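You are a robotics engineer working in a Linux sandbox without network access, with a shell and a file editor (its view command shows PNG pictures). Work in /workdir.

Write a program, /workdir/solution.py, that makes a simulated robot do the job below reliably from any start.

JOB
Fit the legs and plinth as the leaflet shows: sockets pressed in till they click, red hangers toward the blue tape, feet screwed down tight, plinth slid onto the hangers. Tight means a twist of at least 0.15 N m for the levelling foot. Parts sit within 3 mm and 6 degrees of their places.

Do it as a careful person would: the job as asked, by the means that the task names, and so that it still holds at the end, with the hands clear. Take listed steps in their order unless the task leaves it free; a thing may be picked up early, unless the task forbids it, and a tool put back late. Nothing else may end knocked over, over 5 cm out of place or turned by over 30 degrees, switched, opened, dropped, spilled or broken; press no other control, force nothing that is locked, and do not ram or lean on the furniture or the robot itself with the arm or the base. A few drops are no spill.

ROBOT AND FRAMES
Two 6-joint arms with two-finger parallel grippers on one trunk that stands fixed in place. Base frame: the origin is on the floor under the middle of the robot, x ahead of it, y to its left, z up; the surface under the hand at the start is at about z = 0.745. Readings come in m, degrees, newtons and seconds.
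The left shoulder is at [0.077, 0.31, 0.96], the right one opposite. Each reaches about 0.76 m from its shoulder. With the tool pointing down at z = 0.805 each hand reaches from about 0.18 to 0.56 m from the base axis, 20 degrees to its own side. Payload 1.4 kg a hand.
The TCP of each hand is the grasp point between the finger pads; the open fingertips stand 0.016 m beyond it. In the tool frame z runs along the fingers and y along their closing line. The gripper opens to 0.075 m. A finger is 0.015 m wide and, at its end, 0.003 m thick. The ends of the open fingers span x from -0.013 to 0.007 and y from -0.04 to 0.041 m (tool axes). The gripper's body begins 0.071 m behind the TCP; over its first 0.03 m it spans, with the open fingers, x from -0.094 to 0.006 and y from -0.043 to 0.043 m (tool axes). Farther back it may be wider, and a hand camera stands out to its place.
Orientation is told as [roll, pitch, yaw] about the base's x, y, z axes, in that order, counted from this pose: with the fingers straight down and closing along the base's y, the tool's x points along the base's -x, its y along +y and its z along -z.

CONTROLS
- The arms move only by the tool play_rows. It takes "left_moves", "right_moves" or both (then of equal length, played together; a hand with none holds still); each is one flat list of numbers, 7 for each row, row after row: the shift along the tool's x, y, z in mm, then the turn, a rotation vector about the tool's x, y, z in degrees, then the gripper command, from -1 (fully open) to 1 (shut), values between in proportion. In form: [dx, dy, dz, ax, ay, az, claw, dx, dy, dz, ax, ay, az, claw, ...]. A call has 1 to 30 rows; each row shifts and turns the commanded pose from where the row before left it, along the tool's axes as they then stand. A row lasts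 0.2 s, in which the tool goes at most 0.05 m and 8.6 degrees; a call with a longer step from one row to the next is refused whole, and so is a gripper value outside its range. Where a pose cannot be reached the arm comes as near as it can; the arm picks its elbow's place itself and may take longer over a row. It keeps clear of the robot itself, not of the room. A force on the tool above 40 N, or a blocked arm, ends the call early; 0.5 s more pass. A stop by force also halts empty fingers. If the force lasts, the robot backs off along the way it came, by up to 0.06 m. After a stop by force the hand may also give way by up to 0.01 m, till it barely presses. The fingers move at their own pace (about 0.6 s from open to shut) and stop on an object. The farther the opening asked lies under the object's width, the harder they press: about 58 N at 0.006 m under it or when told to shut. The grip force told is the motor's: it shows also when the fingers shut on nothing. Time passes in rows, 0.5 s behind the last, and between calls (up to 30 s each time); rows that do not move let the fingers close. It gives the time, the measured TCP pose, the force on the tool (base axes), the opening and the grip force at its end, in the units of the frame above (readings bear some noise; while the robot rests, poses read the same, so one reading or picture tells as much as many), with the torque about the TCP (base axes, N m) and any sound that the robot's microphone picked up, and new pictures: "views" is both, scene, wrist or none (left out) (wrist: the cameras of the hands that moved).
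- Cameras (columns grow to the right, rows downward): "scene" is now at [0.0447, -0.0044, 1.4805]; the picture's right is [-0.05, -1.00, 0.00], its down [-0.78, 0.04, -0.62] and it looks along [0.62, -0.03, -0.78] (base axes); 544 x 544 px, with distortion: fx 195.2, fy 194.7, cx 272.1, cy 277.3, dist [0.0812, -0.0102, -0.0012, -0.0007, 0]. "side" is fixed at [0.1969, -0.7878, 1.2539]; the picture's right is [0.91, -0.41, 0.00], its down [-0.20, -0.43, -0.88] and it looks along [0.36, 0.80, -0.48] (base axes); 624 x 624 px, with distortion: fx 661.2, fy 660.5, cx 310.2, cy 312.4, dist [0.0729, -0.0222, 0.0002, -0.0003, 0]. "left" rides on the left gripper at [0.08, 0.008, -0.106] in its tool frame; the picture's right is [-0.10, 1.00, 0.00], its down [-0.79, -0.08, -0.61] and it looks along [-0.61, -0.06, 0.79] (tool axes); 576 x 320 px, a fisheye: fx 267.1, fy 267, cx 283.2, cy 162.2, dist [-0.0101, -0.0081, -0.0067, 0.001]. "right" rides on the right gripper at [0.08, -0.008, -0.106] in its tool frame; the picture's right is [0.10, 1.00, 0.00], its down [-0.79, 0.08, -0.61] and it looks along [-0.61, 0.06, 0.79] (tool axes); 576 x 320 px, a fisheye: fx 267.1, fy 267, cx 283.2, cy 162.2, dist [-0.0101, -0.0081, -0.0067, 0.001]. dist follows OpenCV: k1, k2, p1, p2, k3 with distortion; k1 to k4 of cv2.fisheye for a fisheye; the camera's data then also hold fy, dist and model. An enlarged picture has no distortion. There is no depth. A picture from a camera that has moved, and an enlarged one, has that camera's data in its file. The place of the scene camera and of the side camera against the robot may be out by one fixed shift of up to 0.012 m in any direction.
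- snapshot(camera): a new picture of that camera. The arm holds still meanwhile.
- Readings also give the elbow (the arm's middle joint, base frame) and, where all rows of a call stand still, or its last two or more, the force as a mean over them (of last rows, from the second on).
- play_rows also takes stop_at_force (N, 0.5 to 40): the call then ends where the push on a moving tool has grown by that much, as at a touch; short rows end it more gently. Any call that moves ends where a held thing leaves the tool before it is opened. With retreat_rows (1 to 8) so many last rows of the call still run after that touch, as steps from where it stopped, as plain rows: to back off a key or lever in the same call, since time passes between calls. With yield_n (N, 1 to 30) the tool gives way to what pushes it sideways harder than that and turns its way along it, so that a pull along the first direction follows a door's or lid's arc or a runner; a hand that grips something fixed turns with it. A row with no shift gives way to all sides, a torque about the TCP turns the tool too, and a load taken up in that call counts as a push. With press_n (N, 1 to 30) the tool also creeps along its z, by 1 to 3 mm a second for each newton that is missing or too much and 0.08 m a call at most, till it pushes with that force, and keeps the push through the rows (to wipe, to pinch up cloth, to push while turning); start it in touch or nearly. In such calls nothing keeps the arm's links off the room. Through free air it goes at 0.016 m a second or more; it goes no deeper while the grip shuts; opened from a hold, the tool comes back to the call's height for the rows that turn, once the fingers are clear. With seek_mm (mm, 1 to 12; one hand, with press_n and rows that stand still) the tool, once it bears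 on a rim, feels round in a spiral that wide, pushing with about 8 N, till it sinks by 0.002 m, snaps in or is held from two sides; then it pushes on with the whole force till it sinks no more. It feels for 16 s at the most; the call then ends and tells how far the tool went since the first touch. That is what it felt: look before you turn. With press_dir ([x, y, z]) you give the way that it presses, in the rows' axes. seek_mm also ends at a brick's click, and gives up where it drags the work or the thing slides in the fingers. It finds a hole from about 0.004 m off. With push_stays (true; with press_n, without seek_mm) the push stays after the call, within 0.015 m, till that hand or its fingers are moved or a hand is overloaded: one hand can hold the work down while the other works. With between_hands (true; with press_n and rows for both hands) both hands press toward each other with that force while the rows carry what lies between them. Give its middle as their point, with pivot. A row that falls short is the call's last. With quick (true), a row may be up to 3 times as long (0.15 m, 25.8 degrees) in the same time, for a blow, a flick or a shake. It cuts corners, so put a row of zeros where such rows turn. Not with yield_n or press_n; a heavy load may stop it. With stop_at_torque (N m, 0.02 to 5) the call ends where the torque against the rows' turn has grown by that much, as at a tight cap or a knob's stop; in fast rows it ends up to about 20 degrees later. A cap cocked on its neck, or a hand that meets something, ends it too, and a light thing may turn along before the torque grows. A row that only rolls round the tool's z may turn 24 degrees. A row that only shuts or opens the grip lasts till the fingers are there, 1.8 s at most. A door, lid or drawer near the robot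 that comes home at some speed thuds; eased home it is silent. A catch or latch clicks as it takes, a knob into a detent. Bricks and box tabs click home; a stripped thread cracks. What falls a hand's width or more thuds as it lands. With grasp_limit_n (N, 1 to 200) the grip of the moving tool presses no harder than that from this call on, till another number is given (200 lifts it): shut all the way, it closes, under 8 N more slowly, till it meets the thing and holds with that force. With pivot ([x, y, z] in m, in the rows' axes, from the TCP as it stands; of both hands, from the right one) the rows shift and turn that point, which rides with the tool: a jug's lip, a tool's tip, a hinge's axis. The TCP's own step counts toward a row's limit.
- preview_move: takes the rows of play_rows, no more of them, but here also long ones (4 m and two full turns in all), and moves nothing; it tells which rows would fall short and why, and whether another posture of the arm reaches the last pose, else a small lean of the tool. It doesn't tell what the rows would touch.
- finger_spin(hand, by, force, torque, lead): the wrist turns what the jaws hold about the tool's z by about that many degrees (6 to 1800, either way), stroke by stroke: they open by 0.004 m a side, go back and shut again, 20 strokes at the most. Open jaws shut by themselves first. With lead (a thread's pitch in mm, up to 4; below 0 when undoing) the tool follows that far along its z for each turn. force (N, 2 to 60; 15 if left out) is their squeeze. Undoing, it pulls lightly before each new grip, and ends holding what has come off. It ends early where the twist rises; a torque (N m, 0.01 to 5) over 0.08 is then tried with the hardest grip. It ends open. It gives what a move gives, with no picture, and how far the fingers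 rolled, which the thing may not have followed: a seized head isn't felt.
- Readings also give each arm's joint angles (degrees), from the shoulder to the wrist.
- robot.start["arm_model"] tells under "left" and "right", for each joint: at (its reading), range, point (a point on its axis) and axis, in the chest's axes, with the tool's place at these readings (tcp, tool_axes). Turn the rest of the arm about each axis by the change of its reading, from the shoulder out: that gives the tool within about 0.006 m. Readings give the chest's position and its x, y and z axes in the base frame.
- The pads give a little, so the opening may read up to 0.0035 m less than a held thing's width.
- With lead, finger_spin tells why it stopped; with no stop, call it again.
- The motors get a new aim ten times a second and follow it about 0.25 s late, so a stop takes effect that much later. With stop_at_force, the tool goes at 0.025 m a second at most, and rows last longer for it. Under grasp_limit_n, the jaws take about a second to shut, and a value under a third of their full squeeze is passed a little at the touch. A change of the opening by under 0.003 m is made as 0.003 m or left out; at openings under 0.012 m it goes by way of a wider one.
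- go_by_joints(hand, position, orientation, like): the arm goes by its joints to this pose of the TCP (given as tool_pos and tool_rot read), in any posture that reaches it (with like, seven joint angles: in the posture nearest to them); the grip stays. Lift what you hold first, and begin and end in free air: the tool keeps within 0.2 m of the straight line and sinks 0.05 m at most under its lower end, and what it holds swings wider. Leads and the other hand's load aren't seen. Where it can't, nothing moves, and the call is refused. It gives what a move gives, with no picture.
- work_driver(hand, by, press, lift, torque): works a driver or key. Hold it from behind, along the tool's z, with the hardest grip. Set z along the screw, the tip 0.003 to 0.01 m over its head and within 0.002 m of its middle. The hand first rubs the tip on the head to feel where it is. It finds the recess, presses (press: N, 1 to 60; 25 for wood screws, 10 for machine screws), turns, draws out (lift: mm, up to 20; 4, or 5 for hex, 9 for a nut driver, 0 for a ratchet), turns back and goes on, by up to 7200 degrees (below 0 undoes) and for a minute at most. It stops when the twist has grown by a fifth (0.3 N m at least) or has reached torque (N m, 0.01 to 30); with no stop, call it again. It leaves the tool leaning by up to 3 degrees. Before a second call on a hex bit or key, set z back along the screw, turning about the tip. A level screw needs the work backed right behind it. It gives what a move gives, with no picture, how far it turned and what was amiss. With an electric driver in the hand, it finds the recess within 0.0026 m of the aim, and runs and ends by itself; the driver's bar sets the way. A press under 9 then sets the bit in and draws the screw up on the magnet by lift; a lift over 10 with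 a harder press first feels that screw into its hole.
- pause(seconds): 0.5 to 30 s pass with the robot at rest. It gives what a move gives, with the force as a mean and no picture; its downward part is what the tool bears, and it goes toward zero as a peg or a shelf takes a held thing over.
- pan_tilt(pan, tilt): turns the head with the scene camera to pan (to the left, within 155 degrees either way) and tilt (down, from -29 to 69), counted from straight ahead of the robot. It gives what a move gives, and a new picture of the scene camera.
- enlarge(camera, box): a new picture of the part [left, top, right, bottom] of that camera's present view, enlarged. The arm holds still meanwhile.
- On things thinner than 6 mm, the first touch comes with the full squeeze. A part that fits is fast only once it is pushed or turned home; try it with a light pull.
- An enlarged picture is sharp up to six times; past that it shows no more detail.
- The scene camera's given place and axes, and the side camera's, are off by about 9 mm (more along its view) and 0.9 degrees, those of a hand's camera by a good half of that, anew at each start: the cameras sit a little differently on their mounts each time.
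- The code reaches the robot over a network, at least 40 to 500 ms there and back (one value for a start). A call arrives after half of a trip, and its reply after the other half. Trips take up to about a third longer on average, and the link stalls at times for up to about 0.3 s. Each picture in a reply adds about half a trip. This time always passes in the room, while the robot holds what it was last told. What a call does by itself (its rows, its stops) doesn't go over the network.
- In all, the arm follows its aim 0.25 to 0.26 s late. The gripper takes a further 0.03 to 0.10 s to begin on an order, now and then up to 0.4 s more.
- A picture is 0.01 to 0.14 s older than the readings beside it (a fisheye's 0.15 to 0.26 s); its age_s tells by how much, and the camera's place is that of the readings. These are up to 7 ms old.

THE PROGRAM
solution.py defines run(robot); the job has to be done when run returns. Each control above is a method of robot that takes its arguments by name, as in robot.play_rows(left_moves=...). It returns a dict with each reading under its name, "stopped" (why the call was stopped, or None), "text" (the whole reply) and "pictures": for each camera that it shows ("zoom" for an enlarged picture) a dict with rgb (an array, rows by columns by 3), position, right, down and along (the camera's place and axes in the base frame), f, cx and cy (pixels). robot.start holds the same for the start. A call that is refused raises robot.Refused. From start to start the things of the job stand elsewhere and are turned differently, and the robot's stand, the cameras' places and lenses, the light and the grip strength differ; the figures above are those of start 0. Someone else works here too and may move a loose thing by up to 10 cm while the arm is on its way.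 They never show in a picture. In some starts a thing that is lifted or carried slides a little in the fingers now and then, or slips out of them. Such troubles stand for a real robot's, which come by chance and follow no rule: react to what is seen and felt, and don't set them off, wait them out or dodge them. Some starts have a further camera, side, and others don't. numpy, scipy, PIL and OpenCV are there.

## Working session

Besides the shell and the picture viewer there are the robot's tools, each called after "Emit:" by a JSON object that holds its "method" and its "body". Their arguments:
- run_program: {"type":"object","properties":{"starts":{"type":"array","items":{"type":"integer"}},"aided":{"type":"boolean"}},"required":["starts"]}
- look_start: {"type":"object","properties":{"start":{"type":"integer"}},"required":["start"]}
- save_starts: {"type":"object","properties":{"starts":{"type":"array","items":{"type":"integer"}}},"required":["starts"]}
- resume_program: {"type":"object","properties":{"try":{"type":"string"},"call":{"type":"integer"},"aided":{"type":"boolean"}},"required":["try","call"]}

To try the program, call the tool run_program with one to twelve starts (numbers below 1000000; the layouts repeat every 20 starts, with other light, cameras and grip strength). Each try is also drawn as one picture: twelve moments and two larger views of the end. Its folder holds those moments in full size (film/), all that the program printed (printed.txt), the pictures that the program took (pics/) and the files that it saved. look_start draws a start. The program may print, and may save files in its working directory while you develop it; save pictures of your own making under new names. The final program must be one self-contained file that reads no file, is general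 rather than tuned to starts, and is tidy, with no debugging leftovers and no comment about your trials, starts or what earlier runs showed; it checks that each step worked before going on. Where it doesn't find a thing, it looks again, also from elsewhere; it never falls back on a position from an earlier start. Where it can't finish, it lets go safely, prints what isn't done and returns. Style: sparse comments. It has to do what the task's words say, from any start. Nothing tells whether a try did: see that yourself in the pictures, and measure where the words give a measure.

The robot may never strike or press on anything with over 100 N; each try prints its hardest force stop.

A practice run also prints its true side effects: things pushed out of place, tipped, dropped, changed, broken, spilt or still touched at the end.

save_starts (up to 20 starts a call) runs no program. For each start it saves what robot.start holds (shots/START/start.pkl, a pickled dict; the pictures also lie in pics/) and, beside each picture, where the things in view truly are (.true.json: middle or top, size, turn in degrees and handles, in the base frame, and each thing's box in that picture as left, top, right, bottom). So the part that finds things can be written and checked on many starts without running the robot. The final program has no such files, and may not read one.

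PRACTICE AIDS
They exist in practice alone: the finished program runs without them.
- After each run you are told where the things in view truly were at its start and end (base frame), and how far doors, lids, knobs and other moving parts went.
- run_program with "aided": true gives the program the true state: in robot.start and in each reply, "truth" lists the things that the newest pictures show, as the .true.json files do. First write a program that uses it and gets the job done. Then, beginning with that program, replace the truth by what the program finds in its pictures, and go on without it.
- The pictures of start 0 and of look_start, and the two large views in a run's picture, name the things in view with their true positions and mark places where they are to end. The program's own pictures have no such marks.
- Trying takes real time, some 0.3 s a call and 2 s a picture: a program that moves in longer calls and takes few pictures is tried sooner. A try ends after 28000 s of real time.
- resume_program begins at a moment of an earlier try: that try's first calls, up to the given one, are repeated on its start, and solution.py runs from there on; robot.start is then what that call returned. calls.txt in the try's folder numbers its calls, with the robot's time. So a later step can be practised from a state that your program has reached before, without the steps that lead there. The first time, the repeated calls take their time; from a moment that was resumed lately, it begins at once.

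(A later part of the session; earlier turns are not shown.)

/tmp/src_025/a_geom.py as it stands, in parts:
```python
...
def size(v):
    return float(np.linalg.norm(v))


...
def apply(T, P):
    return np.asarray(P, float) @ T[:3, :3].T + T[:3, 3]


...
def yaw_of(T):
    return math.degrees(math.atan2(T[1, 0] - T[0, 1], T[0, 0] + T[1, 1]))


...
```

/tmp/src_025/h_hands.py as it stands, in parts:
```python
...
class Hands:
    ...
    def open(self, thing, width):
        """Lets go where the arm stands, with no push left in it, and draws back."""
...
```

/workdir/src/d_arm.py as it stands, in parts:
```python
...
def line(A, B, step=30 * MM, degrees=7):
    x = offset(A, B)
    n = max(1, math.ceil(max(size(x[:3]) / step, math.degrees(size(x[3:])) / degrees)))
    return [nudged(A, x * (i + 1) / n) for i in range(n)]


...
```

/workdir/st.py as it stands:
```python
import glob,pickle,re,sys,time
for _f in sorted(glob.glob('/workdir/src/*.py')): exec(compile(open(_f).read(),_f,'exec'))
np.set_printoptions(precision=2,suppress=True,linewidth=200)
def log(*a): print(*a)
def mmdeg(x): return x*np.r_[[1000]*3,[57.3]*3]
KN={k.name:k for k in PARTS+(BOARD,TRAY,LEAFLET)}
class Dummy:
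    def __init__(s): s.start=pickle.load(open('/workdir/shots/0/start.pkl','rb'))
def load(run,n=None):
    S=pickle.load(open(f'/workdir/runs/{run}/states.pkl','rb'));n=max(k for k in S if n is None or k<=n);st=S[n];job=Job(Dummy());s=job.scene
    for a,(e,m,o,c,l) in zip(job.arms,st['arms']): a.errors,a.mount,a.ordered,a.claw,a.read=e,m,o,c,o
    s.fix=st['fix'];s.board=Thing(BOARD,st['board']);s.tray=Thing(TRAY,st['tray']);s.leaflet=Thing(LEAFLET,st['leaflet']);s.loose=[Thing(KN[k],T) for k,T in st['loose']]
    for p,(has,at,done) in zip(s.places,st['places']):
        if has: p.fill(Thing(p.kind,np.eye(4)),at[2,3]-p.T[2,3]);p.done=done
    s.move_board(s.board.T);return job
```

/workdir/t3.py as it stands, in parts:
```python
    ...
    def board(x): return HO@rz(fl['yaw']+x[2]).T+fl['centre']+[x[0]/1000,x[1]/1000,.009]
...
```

View /tmp/a.png

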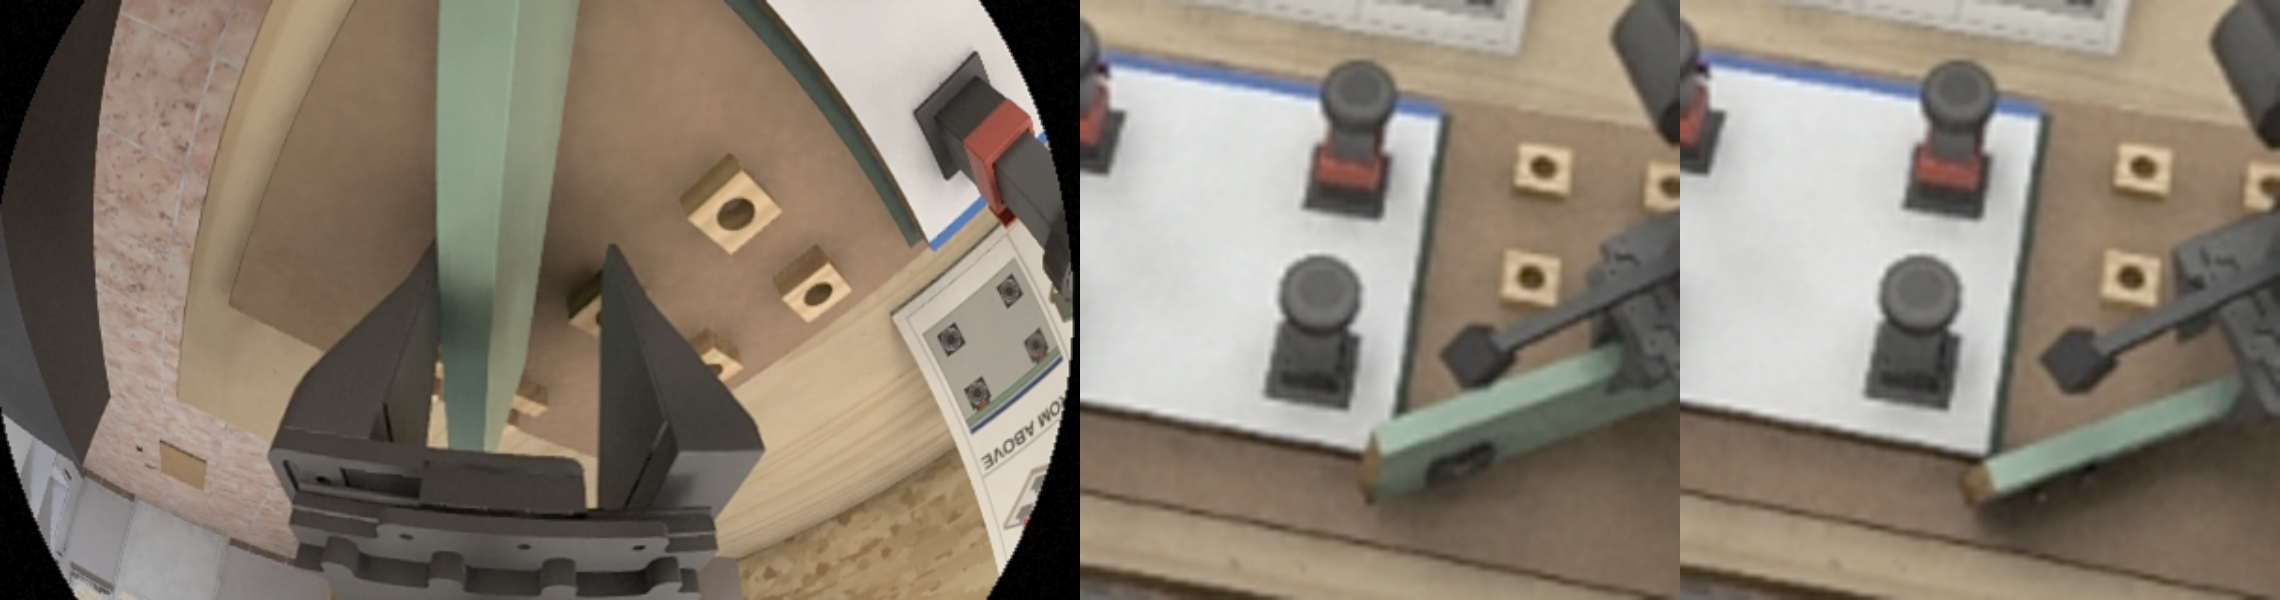

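```bash
cd /workdir && cat src/f_scene.py src/e_kinds.py
```

```text
# ---------------------------------------------------------------- what is where on the bench

BENCH = (0.14, 0.9, -0.68, 0.68)
LEANING = {kind: [rot("y", tilt) for tilt in (18, 36, 56, 74, 125, 150)] for kind in PARTS}
LEANING[PLINTH] = [rot("x", tilt) for tilt in (-65, -35, 35, 65)]


def mosaic(views, tint):
    """Views from one spot joined into one that looks straight down, 1 mm to a pixel, in the colours of `tint`."""
    x0, x1, y0, y1 = BENCH
    eye = views[0].T[:3, 3]
    xs, ys = np.arange(x1, x0, -MM, dtype=np.float32), np.arange(y1, y0, -MM, dtype=np.float32)
    P = np.stack(np.broadcast_arrays(xs[:, None], ys, np.float32(TRAY_Z)), -1)
    total, weights = np.zeros(P.shape, np.float32), np.full(P.shape[:2] + (1,), 1e-6, np.float32)
    coarse = P[::12, ::12].reshape(-1, 3)
    for view in views:
        u = view.project(coarse)
        shared = view.inside(u)
        if shared.sum() < 10:
            continue
        gain = np.nanmedian((tint(coarse[shared]) + 5) / (sample(cv2.blur(view.rgb, (5, 5)), u[shared][None])[0] + 5), axis=0)
        u = view.project(P)
        weight = np.clip(np.minimum(u, view.limit - u).min(-1, keepdims=True) / 30, 0, 1).astype(np.float32)**2
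        total += sample(view.rgb, u) * gain * weight
        weights += weight
    pic = {"rgb": total / weights, "f": (eye[2] - TRAY_Z) / MM, "cx": (y1 - eye[1]) / MM, "cy": (x1 - eye[0]) / MM}
    return View(pic, pose(np.array([[0, -1, 0], [-1, 0, 0], [0, 0, -1]]), eye))


def without_specks(mask, width):
    return cv2.morphologyEx(np.uint8(mask), cv2.MORPH_OPEN, np.ones((width, width)))


def colours(rgb):
    """Masks of the colours that matter, with the floor and the leaflet taken as white."""
    rgb = cv2.GaussianBlur(rgb, (0, 0), 1.0)
    middle = rgb[::4, 300:-300:4].reshape(-1, 3)
    paper = np.median(middle[middle[:, 2] >= np.percentile(middle[:, 2], 90)], axis=0)
    r, g, b = np.moveaxis(rgb / paper + 0.04, 2, 0)
    most, least = np.maximum(np.maximum(r, g), b), np.minimum(np.minimum(r, g), b)
    wood = np.median((b / r)[(b < 0.8 * r) & (r > 0.3)])
    green, red = (g > 1.06 * r) & (g > 1.03 * b), (r > 1.4 * g) & (r - g > 3 * (g - b))
    white, blue = (least > 0.86 * most) & (most > 0.6), (b > 1.4 * r) & (b > 1.15 * g)
    grey = without_specks((b > (wood + 0.06) * r) & (b < 1.3 * r) & (most < 0.62) & ~green, 2)
    brass = (cv2.morphologyEx(grey, cv2.MORPH_CLOSE, np.ones((15, 15))) > 0) & (b < (wood - 0.05) * r) & ~red
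    return {"white": white, "grey": (grey > 0) | brass, "red": red, "green": green, "blue": blue}


def silhouette(shape, T, view):
    """The rows and columns of the pixels that a shape covers."""
    outlines = [np.round(view.project(apply(T, corners))).astype(np.int32) for corners in shape.boxes]
    low, high = (np.clip(bound(np.concatenate(outlines), 0), -100, view.limit + 100) for bound in (np.min, np.max))
    patch = np.zeros((high - low + 1)[::-1], np.uint8)
    for o in outlines:
        cv2.fillConvexPoly(patch, cv2.convexHull(o - low), 1)
    rows, columns = np.nonzero(patch)
    return np.clip(rows + low[1], 0, view.limit[1]), np.clip(columns + low[0], 0, view.limit[0])


def blobs(mask, least):
    """The pixels (column, row) of each connected patch, the largest first."""
    _, labels, stats, _ = cv2.connectedComponentsWithStats(mask.astype(np.uint8))
    order = [i for i in np.argsort(-stats[:, cv2.CC_STAT_AREA]) if i and stats[i, cv2.CC_STAT_AREA] >= least]
    return [np.argwhere(labels == i)[:, ::-1] for i in order[:6]]


def heading(P):
    x, y = np.linalg.svd(P[:, :2] - P[:, :2].mean(0), full_matrices=False)[2][0]
    return math.degrees(math.atan2(y, x))


def tilts(kind, T, degrees=14):
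    c = apply(T, kind.shape.middle) / MM
    return [about(rot(axis, side * degrees), c) @ T for axis in "xy" for side in (1, -1)]


def deeper(guesses, view, step, steps=(0, -1, 1)):
    """Each guess also nearer to the camera and farther from it."""
    return [moved(T, unit(T[:3, 3] - view.T[:3, 3]) * step * i) for T in guesses for i in steps]


def right_way_round(kind, T, view, blockers):
    """Tells a post's brass end from its plain one, and the plinth's clip side from its front, by colour."""
    def tint(F, points, way):
        P = apply(F, np.array(points) * MM)
        P = P[view.inside(view.project(P)) & ~covered(P, view.T, blockers)]
        if len(P) > 5 and unit(view.T[:3, 3] - P.mean(0)) @ F[:3, :3] @ way > 0.2:
            return sample(view.rgb, view.project(P)[None])[0].T + 8
        return None

    if kind not in (POST, PLINTH):
        return T
    other = T @ (about(rot("y", 180), (0, 0, 39)) if kind is POST else about(rot("z", 180), (0, 8, 0)))
    votes = 0
    for F, vote in ((T, 1), (other, -1)):
        if kind is POST:
            ring = tint(F, np.c_[circle(9.4, n=16), np.full(16, 78)], UP)
            if ring is not None:
                votes += vote if np.percentile(ring[0] / ring[2], 60) > 1.4 else -vote
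        else:
            clips, face = (tint(F, list(itertools.product(xs, [y], range(27, 48, 4))), [0, -1, 0])
                           for xs, y in (((-99, -95, -75, -71, 71, 75, 95, 99), -8.3), ((-50, -40, 40, 50), 0)))
            if clips is not None and face is not None:
                votes += vote if np.percentile(clips[1] / clips[0], 40) < np.median(face[1] / face[0]) - 0.07 else -vote
    return other if votes < 0 else T


def on_clips(thing):
    return thing.kind is PLINTH and thing.T[2, 1] > 0.85


def off_axis(kind, T, seat, view):
    """How far a part is from its seat. Its distance from the camera is uncertain, so it is slid toward the seat's axis."""
    middle = apply(T, kind.shape.middle)
    ray, miss = unit(middle - view.T[:3, 3]), middle - apply(seat, kind.shape.middle)
    return miss - ray * np.clip(ray[:2] @ miss[:2] / (ray[:2] @ ray[:2] + 0.03), -5 * MM, 5 * MM)


class Scene:
    def __init__(self, robot):
        self.robot, self.places, self.lengthwise = robot, places(), np.zeros(3)
        self.forget()

    def forget(self):
        self.fix, self.loose = np.eye(4), []
        self.board = self.tray = self.leaflet = self.view = self.masks = None

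    @property
    def fitted(self):
        return [place.thing for place in self.places if place.thing]

    @property
    def things(self):
        return self.loose + self.fitted + [t for t in (self.board, self.tray, self.leaflet) if t]

    def move_board(self, T):
        self.board.T = moved(level(T), UP * (BOARD_Z - T[2, 3]))
        for thing in self.fitted:
            thing.T = self.board.T @ thing.place.at

    def assembly(self, without=None):
        """The floor with all that is fitted to it, as one shape."""
        whole = Shape(0)
        whole.add(BOARD.shape, np.eye(4))
        for thing in self.fitted:
            if thing is not without:
                whole.add(thing.kind.shape, thing.place.at)
        return whole.done()

    def ground(self, P):
        z = np.full(len(P), TABLE_Z)
        for thing, half, top in ((self.tray, (0.151, 0.416), TRAY_Z), (self.board, (0.129, 0.115), BOARD_Z)):
            if thing:
                z[(np.abs(apply(inv(thing.T), P)[:, :2]) < half).all(1)] = top
        return z

    def grounded(self, shape, T, way=-UP):
        """T moved along `way` till the shape touches what lies under it."""
        for _ in range(2):
            P = apply(T, shape.corners)
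            T = moved(T, way * (P[:, 2] - self.ground(P)).min() / -way[2])
        return T

    def settled(self, kind, T, within=9):
        """T turned into the nearest way of lying at rest, if that is within so many degrees."""
        ups = np.array([(rest @ same)[2, :3] for rest in kind.rests for same in kind.same]) @ T[:3, :3].T
        up = ups[ups[:, 2].argmax()]
        if angle(up, UP) > within:
            return T
        upright = pose(turn(unit(np.cross(up, UP)) * math.radians(angle(up, UP))))
        return self.grounded(kind.shape, about(upright, apply(T, kind.shape.middle) / MM) @ T)

    def overview(self):
        plain = self.robot.snapshot(camera="scene")["pictures"]["scene"]
        area = BENCH if self.tray is None else (self.tray.T[0, 3] - 0.24, min(BENCH[1], self.tray.T[0, 3] + 0.33),
                                                self.tray.T[1, 3] - 0.6, self.tray.T[1, 3] + 0.6)
        u = pixels(plain, apply(inv(camera_pose(plain)), list(itertools.product(area[:2], area[2:], (TABLE_Z, 0.84)))))
        low, span, side = u.min(0), np.ptp(u, axis=0), 0.56 * plain["f"]
        counts = np.ceil(span / (0.92 * side)).astype(int)
        tiles, limit = [], np.array(plain["rgb"].shape[1::-1])
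        for index in np.ndindex(*counts):
            middle = np.clip(low + span * (np.array(index) + 0.5) / counts, side / 2, limit - side / 2)
            box = [int(b) for b in (*(middle - side / 2), *(middle + side / 2))]
            tiles.append(self.robot.enlarge(camera="scene", box=box)["pictures"]["zoom"])
        return mosaic([View(tile, camera_pose(tile)) for tile in tiles],
                      lambda P: sample(np.float32(plain["rgb"]), pixels(plain, apply(inv(camera_pose(plain)), P))[None])[0])

    def survey(self):
        """Finds everything anew. The arms have to be out of the way."""
        self.lengthwise = next((thing.T[:3, 0] for thing in self.things if thing.kind is PLINTH), self.lengthwise)
        self.view = view = self.overview()
        given, view.T = view.T, self.fix @ view.T
        masks = self.masks = colours(view.rgb)
        self.find_board(view, masks["blue"])
        if self.tray is None:
            self.find_tray(view)
            self.fix = view.T @ inv(given)
            self.find_board(view, masks["blue"])
            self.find_leaflet(view, masks["white"])
        self.check_places(view)
        before, self.loose = self.loose, []
        self.find_parts(view, self.searched(view), before)

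    def find_more(self, close, hand):
        """Adds the missing parts that show in a view from a hand."""
        def plain(P):
            near = np.linalg.norm(P - close.T[:3, 3], axis=1) < 0.36
            near[near] = ~covered(P[near], close.T, [(*hand[:2], 5 * MM)])
            return near

        view = mosaic([close], lambda P: np.where(plain(P)[:, None], sample(self.view.rgb, self.view.project(P)[None])[0], np.nan))
        free = self.searched(view)
        free[free] = plain(view.on_plane(np.argwhere(free)[:, ::-1], TRAY_Z))
        self.masks = colours(np.where(free[..., None], view.rgb, self.view.rgb))
        self.find_parts(view, free, (), [hand], 0.72)

    def find_board(self, view, blue):
        guesses = [self.board.T] if self.board else []
        for tape in blobs(blue, 700)[:2]:
            P = view.on_plane(tape, BOARD_Z)
            guesses += [pose(rot("z", heading(P) + back), P.mean(0)) @ shift(y=-0.1146) for back in (0, 180)]
        found = Fit(None)
        if guesses:
            found = search(self.assembly(), deeper(guesses, view, 12 * MM), [view], spread([20, 20, 8], [0.3, 0.3, 3]), (), 0.02, 6)
        if not found.good(0.55):
            raise Trouble("the floor is not to be seen")
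        self.board = self.board or Thing(BOARD, found.T)
        ray = view.T[:3, 3] - found.T[:3, 3]
        self.move_board(moved(found.T, ray * (BOARD_Z - found.T[2, 3]) / ray[2]))
        self.board_fit = found

    def find_tray(self, view):
        """The tray is large and level, so it also shows how the scene camera truly stands."""
        view.T = raised(view.T, BOARD_Z - self.board_fit.T[2, 3])
        guesses = [pose(rot("z", yaw), [*self.board.T[:2, 3], TRAY_Z]) for yaw in np.arange(-8, 8.1, 0.8)]
        blockers = [self.board.blocker(8 * MM)]
        found = search(TRAY.shape, guesses, [view], spread(20, 1.5), blockers, 0.13, 5)
        found = fit(TRAY.shape, found.T, [view], spread(20, 1.5), blockers)
        if not found.good(0.4):
            raise Trouble("the tray is not to be seen")
        self.tray = Thing(TRAY, pose(level(found.T), [*found.T[:2, 3], TRAY_Z]))
        view.T = self.tray.T @ inv(found.T) @ view.T
        self.tray_fit = found  #DBG

    def find_leaflet(self, view, white):
        white[silhouette(BOARD.shape, self.board.T, view)] = False
        sheet = np.zeros(white.shape, np.uint8)
        for blob in blobs(without_specks(white, 4), 1500):
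            x, y, _ = apply(inv(self.tray.T), view.on_plane(blob.mean(0), TRAY_Z))
            if x > 0.16 and abs(y) < 0.32:
                sheet[blob[:, 1], blob[:, 0]] = 1
        cv2.fillConvexPoly(sheet, cv2.convexHull(np.argwhere(sheet)[:, ::-1].astype(np.int32).reshape(-1, 1, 2)), 1)
        pic = {"rgb": np.repeat(sheet[..., None] * 200, 3, 2), "f": view.f, "cx": view.centre[0], "cy": view.centre[1]}
        P = view.on_plane(np.argwhere(sheet)[::20, ::-1], TABLE_Z)
        low = P[P[:, 0] < P[:, 0].min() + 0.09]
        guesses = [pose(rot("z", yaw) @ rot("y", -60), [P[:, 0].min() + 0.01, (low[:, 1].min() + low[:, 1].max()) / 2, TABLE_Z])
                   for yaw in range(-12, 13)]
        outline, prior = [View(pic, view.T)], spread([20, 20, 0.5], [0.1, 0.3, 3])
        found = search(LEAFLET.shape, guesses, outline, prior, (), 0.04, 6)
        found = fit(LEAFLET.shape, found.T, outline, prior, reaches=(24, 16, 12, 8, 4, 3))
        self.leaflet = Thing(LEAFLET, found.T)
        self.leaflet_fit = found  #DBG

    def check_places(self, view):
        """Gives up the places whose parts have gone from them, and takes on parts that have been left at theirs."""
        for place in reversed(self.places):
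            if place.thing and not any(other.thing and other.base is place for other in self.places):
                blockers = [thing.blocker() for thing in self.fitted if thing is not place.thing]
                found = search(place.kind.shape, [place.thing.T], [view], spread(3, 2), blockers, 5 * MM)
                log("  still", place.kind.name, found.support, found.count)  #DBG
                if found.count > 40 and found.support < 0.45:
                    place.clear()
        for place in self.places:
            if place.tries and not place.thing and (place.base is None or place.base.thing):
                kind, seat = place.kind, self.board.T @ place.T
                guesses = [raised(seat, z) for z in np.linspace(0, TOUCH[kind], 12)]
                found = search(kind.shape, guesses, [view], spread(1.5, 2), [thing.blocker() for thing in self.fitted], 2 * MM)
                miss = off_axis(kind, found.T, seat, view)
                colour = self.masks[kind.colour][silhouette(kind.shape, found.T, view)].mean()
                log("  left?", kind.name, found.support, found.count, miss / MM, colour)  #DBG
                if found.good(0.72, 40) and size(miss[:2]) < 3 * MM and miss[2] < TOUCH[kind] - 1 * MM and colour > 0.4:
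                    place.fill(Thing(kind, found.T), miss[2])
        self.move_board(self.board.T)

    def agreement(self, kind, T, view, free):
        """How well a part at T covers its colour, and no more."""
        mask, patch = self.masks[kind.colour], silhouette(kind.shape, T, view)
        if not free[patch].any():
            return 0.0
        window = tuple(slice(max(0, i.min() - 6), i.max() + 7) for i in patch)
        inside = np.zeros(mask[window].shape, np.uint8)
        inside[patch[0] - window[0].start, patch[1] - window[1].start] = 1
        band = cv2.dilate(inside, np.ones((11, 11))) > cv2.dilate(inside, np.ones((3, 3)))
        spill = (mask & free)[window][band].mean() if band.any() else 1
        return mask[patch][free[patch]].mean() * min(1, 2.5 * free[patch].mean()) * (1 - spill)

    def examine(self, kind, T, view, free, blockers):
        """Fits a part near T that lies on the bench, perhaps tilted on an edge."""
        prior, best = spread([10, 10, 1], 6), Fit(T)
        for start in [T] + tilts(kind, T):
            for reaches in ((6, 4, 3), (3, 2, 2)):
                start = self.grounded(kind.shape, start, unit(apply(start, kind.shape.middle) - view.T[:3, 3]))
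                if reaches[0] > 3:
                    start = slide(kind.shape, start, view, blockers, 8)[1]
                found = fit(kind.shape, start, [view], prior, blockers, reaches=reaches)
                start = right_way_round(kind, found.T, view, blockers)
            found.merit = found.support * (found.count > 24) * self.agreement(kind, found.T, view, free)**0.5
            best = max(best, found, key=lambda f: f.merit)
            if not 0.4 < best.merit < 0.9:
                break
        return best

    def sightings(self, kind, view, free, rests, blockers):
        """Fits of a part, lying in one of the given ways, wherever its colour shows."""
        mask = without_specks(self.masks[kind.colour] & free, 3 if kind is HANGER else 9)
        if kind is PLINTH:
            groups = [(blob.mean(0), [rot("z", heading(view.on_plane(blob, TRAY_Z)) + d) @ rest
                                      for d in np.arange(-12, 13, 1.5) for rest in rests]) for blob in blobs(mask, 1500)]
        else:
            turns = [T for rest in rests for T in kind.lying(rest, 15)]
            dense = cv2.blur(np.float32(mask), (18, 18))[::20, ::20] > (0.25 if kind is HANGER else 0.45)
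            groups = [(cell[::-1] * 20, turns) for cell in np.argwhere(dense)]
        slid = []
        for u, turns in groups[::-1][:150]:
            way, tries = unit(view.rays(u)), []
            for T in turns:
                T = self.grounded(kind.shape, moved(T, view.on_plane(u, 0.78) - apply(T, kind.shape.middle)), way)
                tries.append(slide(kind.shape, T, view, blockers[-1:], 30 if kind is PLINTH else 14))
            slid += [(score * self.agreement(kind, T, view, free), T) for score, T in sorted(tries, key=lambda s: -s[0])[:5]]
        chosen = []
        for _, T in sorted(slid, key=lambda s: -s[0]):
            gaps = [size(apply(T, kind.shape.middle) - apply(other, kind.shape.middle)) for other in chosen]
            if len(chosen) < 4 + 4 * self.missing(kind) and np.sum(np.less(gaps, 15 * MM)) < 3:
                chosen.append(T)
        return [self.examine(kind, T, view, free, blockers) for T in chosen]

    def searched(self, view):
        """The pixels in which parts are looked for: on the tray or near it, and not on what is known."""
        rows, columns = np.indices(view.rgb.shape[:2], np.float32)
        P = view.on_plane(np.stack([columns, rows], -1), TRAY_Z)
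        x, y, _ = np.moveaxis(apply(inv(self.tray.T), P), 2, 0)
        free = (x > -0.2) & (x < 0.36) & (np.abs(y) < 0.58) & (cv2.erode(view.rgb.max(2), np.ones((9, 9))) > 0)
        x, y, _ = np.moveaxis(apply(inv(level(self.leaflet.T)), P), 2, 0)
        free &= (x < 0.02) | (np.abs(y) > 0.215)
        free[silhouette(LEAFLET.shape, self.leaflet.T @ shift(x=0.1), view)] = False
        for thing in self.fitted + self.loose:
            free[silhouette(thing.kind.shape, thing.T, view)] = False
        return free

    def find_parts(self, view, free, before, screens=(), doubtful=0.5):
        for stage, least in (("as before", 0.76), ("as usual", 0.76), ("lying", 0.76), ("any way", doubtful)):
            late = stage in ("lying", "any way")
            blockers = [thing.blocker() for thing in (self.loose + self.fitted if late else []) + [self.leaflet]] + list(screens)
            found = []
            for kind in (k for k in PARTS if self.missing(k)):
                if stage == "as before":
                    fits = [self.examine(kind, thing.T, view, free, blockers) for thing in before if thing.kind is kind]
                else:
                    rests = {"as usual": kind.rests[:1], "lying": kind.rests, "any way": kind.rests + LEANING[kind]}[stage]
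                    fits = self.sightings(kind, view, free, rests, blockers)
                found += [(kind, f) for f in fits]
            for kind, f in sorted(found, key=lambda c: -c[1].merit * c[1].count**0.1):
                merit = f.support * self.agreement(kind, f.T, view, free)**0.5
                thing = Thing(kind, f.T)
                if on_clips(thing) and f.T[:3, 0] @ self.lengthwise < 0:
                    # Its two long edges look alike, but in falling over it keeps the way that its length points.
                    thing.T = f.T @ about(rot("y", 180), (0, 8, 44))
                apart = all(size(other.middle - thing.middle) > 15 * MM for other in self.loose)
                if self.missing(kind) and f.count > 24 and merit > least and apart:
                    self.loose.append(thing)
                    thing.info = (stage, f.support, merit)  #DBG
                    free[silhouette(kind.shape, f.T, view)] = False
        self.free = free  #DBG

    def missing(self, kind):
        return kind.number - sum(thing.kind is kind for thing in self.things)


# ---------------------------------------------------------------- the kinds of things

def about(T, point):
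    """The turn T made about a point (mm) instead of the origin."""
    p = np.array(point) * MM
    return pose(None, p) @ T @ pose(None, -p)


class Kind:
    """bulk: boxes x0, x1, y0, y1, z0, z1, rounded upright edges (mm). rests: how it can lie, the usual way first.
    same: turns that leave it as it is."""

    def __init__(self, name, shape, bulk, number=1, colour=None, rests=(), same=(np.eye(4),)):
        self.name, self.shape, self.number, self.colour = name, shape, number, colour
        self.rests, self.same = list(rests), np.array(same)
        bulk = np.array(bulk, float) * MM
        self.boxes = [(np.mean(b[:6].reshape(3, 2), 1), np.diff(b[:6].reshape(3, 2))[:, 0] / 2 - [b[6], b[6], 0], b[6])
                      for b in bulk]

    @property
    def steady(self):
        """The ways in which it may be put down. On its rim a foot would roll away; let go aslant, it tips onto its stem."""
        return [rot("y", tilt) for tilt in (0, 45, 65, 180)] if self is FOOT else self.rests

    def lying(self, rest, step):
        """All the different ways of lying as `rest` does, at yaw steps of about `step` degrees."""
        upright = abs(rest[2, 2]) > 0.99
        period = 360 / len(self.same) if upright and self.same[-1][2, 2] > 0 else 360
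        return [rot("z", yaw) @ rest for yaw in np.arange(0, period, step)]


def spun(n):
    return [rot("z", 360 * i / n) for i in range(n)]


SOCKET = Kind("socket", socket_shape(), [(-25, 25, -25, 25, -10, 3.9, 0), (-17.25, 17.25, -17.25, 17.25, 0, 25.8, 0)], 4, "grey",
              [np.eye(4), rot("y", 109.5), rot("y", 180)], spun(4))
POST = Kind("post", post_shape(), [(-13, 13, -13, 13, 0, 78, 0)], 4, "grey",
            [np.eye(4), rot("y", 90), rot("y", 180)], spun(4))
HANGER = Kind("hanger", hanger_shape(), [(-17.45, 17.45, -17.45, 17.45, 0, 16, 0), (-13.8, 13.8, 17, 32.8, 0, 16, 0)], 2, "red",
              [np.eye(4), rot("y", 90), rot("x", 90), rot("x", -90)], [np.eye(4), about(rot("y", 180), (0, 0, 8))])
FOOT = Kind("foot", foot_shape(), [(-21.2, 21.2, -21.2, 21.2, 14, 28.8, 21.2), (-7.5, 7.5, -7.5, 7.5, 0, 14, 7.5)], 4, "grey",
            [np.eye(4), rot("y", 45), rot("y", 90), rot("y", 180)], spun(24))
PLINTH = Kind("plinth", plinth_shape(),
              [(-134, 134, 0, 16, 0, 88, 0), (67, 103, -8.3, 0, 22, 50, 0), (-103, -67, -8.3, 0, 22, 50, 0)], 1, "green",
              [np.eye(4), rot("x", 90), rot("x", -90)])
PARTS = (SOCKET, POST, HANGER, FOOT, PLINTH)
BOARD = Kind("floor", board_shape(), [(-134, 134, -120, 120, -20, 0, 0)])
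TRAY = Kind("tray", tray_shape(), [(*np.c_[c.min(0), c.max(0)].ravel() / MM, 0) for c in tray_shape().boxes])
LEAFLET = Kind("leaflet", leaflet_shape(), [(0, 300, -210, 210, -5, 0, 0)])
TRUNK = Kind("trunk", None,
             [(-200, 168, -600, 600, 0, 875, 0), (-6, 138, 231, 375, 0, 1020, 72), (-6, 138, -375, -231, 0, 1020, 72)])
# How high over its seat each part first touches, and where it waits while the place is looked at.
TOUCH = {SOCKET: 10 * MM, POST: 21.9 * MM, HANGER: 56.1 * MM, FOOT: 14.8 * MM, PLINTH: 19.5 * MM}
WAITING = {kind: shift(0, 14 * MM, z + 12 * MM) if kind is PLINTH else shift(z=z + 25 * MM) for kind, z in TOUCH.items()}


def nearest_alike(kind, T, like):
    """Of the poses that are all one to the part at T, that nearest to `like`."""
    if kind is FOOT:
        axis = np.cross(like[:3, 2], T[:3, 2])
        return pose(turn(unit(axis) * math.radians(angle(like[:3, 2], T[:3, 2]))) @ like[:3, :3], T[:3, 3])
    return max(T @ kind.same, key=lambda F: np.trace(F[:3, :3] @ like[:3, :3].T))


class Thing:
    def __init__(self, kind, T):
        self.kind, self.T, self.place = kind, T, None

    @property
    def middle(self):
        return apply(self.T, self.kind.shape.middle)

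    def blocker(self, grow=0.5 * MM):
        return self.kind.shape.solids, self.T, grow


class Place:
    """Where a part belongs (T) and where it has got to (at), in the floor's axes, and what it goes onto."""

    def __init__(self, kind, seat, z, base=None):
        self.kind, self.T, self.base = kind, shift(*np.r_[seat, z] * MM), base
        self.thing, self.at, self.done, self.tries = None, self.T, False, 0

    @property
    def height(self):
        return self.at[2, 3] - self.T[2, 3]

    def fill(self, thing, height):
        self.thing, self.at, thing.place = thing, raised(self.T, max(0, height)), self

    def clear(self):
        self.thing.place = None
        self.thing, self.at, self.done = None, self.T, False


def places():
    sockets = [Place(SOCKET, seat, 0) for seat in SEATS]
    posts = [Place(POST, seat, 3.9, socket) for seat, socket in zip(SEATS, sockets)]
    hangers = [Place(HANGER, seat, 25.8, post) for seat, post in zip(SEATS[:2], posts)]
    feet = [Place(FOOT, seat, 67.1, post) for seat, post in zip(SEATS, posts)]
    return sockets + posts + hangers + feet + [Place(PLINTH, (0, 85.35), 0)]
```

```bash
cd /workdir && cat > /tmp/m.py <<'E'
exec(open('/workdir/st.py').read())
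import os
ims=[]
for run in sorted(glob.glob('runs/02[045]_*')):
    run=os.path.basename(run)
    try: job=load(run)
    except Exception as e: continue
    s=job.scene;b=inv(s.tray.T)@s.board.T
    j0=load(run,min(pickle.load(open(f'runs/{run}/states.pkl','rb'))));b0=inv(j0.scene.tray.T)@j0.scene.board.T
    f=sorted(glob.glob(f'runs/{run}/dbg_*scene.jpg'))
    print(run,np.round(b0[:2,3]*1000),round(yaw_of(b0)),np.round(b[:2,3]*1000),round(yaw_of(b)),len(f))
    if size(b[:2,3]-b0[:2,3])>.03 and len(ims)<8:
        im=cv2.imread(f[-1])
        # tray-aligned crop
        xs,ys=np.meshgrid(np.arange(.2,-.2,-.001),np.arange(.2,-.2,-.001),indexing='ij')
        P=apply(s.tray.T,np.stack([xs+.016,ys,0*xs],-1))
        c=cv2.remap(im,np.float32((BENCH[3]-P[...,1])*1000),np.float32((BENCH[1]-P[...,0])*1000),1)
        for k in (50,350): cv2.line(c,(k,0),(k,399),(0,0,255),1);cv2.line(c,(0,k),(399,k),(0,0,255),1)
        cv2.putText(c,run,(4,20),0,.6,(255,255,0),2);ims.append(c)
while len(ims)%4: ims.append(0*ims[0])
cv2.imwrite('/tmp/a.png',np.vstack([np.hstack(ims[i:i+4]) for i in range(0,len(ims),4)]))
E
python3 /tmp/m.py
```

```text
020_start105 [16. -1.] -90 [16. -5.] -90 2
020_start106 [16. -1.] -90 [-68.  -8.] -112 4
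020_start111 [16. -1.] -90 [-57. -43.] -92 4
020_start112 [16. -0.] -90 [-71.  34.] -103 5
020_start114 [16. -1.] -90 [16. -1.] -90 2
020_start116 [16. -1.] -90 [-58. -19.] -100 4
020_start119 [16. -1.] -90 [-53. -39.] -93 4
020_start120 [17. 12.] -93 [-69.  27.] -114 4
020_start121 [16. -1.] -90 [-60.  36.] -110 11
020_start123 [16. -1.] -90 [-47. -35.] -70 5
020_start127 [16. -1.] -90 [15.  1.] -89 10
020_start128 [16. -1.] -90 [-65. -42.] -95 4
024_start201 [16. -0.] -90 [-65.   5.] -129 6
024_start202 [16. -1.] -90 [-70.  39.] -115 5
024_start204 [-15.  -2.] -13 [-28.   9.] -13 4
024_start205 [16. -1.] -90 [-61.  36.] -93 4
024_start207 [16. -1.] -90 [17.  1.] -89 11
024_start209 [16. -1.] -90 [-56. -41.] -93 5
024_start214 [16. -1.] -90 [-58. -36.] -91 4
024_start215 [-53. -31.] -180 [-57. -34.] 180 3
024_start217 [16. -1.] -90 [-53.  -9.] -111 4
024_start218 [16. -1.] -90 [-67. -16.] -102 4
025_start203 [16. -1.] -90 [-39. -40.] -73 6
025_start208 [16. -0.] -90 [-61. -43.] -94 5
025_start210 [16. -1.] -90 [-52. -42.] -92 5
025_start211 [16. -1.] -90 [-51. -40.] -94 4
025_start212 [16. -0.] -90 [-86.  32.] -111 4
025_start213 [14. 31.] -91 [-67.  -1.] -112 4
025_start216 [16. -1.] -90 [-62. -47.] -94 7
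025_start219 [16. -1.] -90 [-48. -42.] -93 4
025_start227 [16. -1.] -90 [13.  2.] -90 11
025_start247 [16. -1.] -90 [15.  3.] -90 10
```

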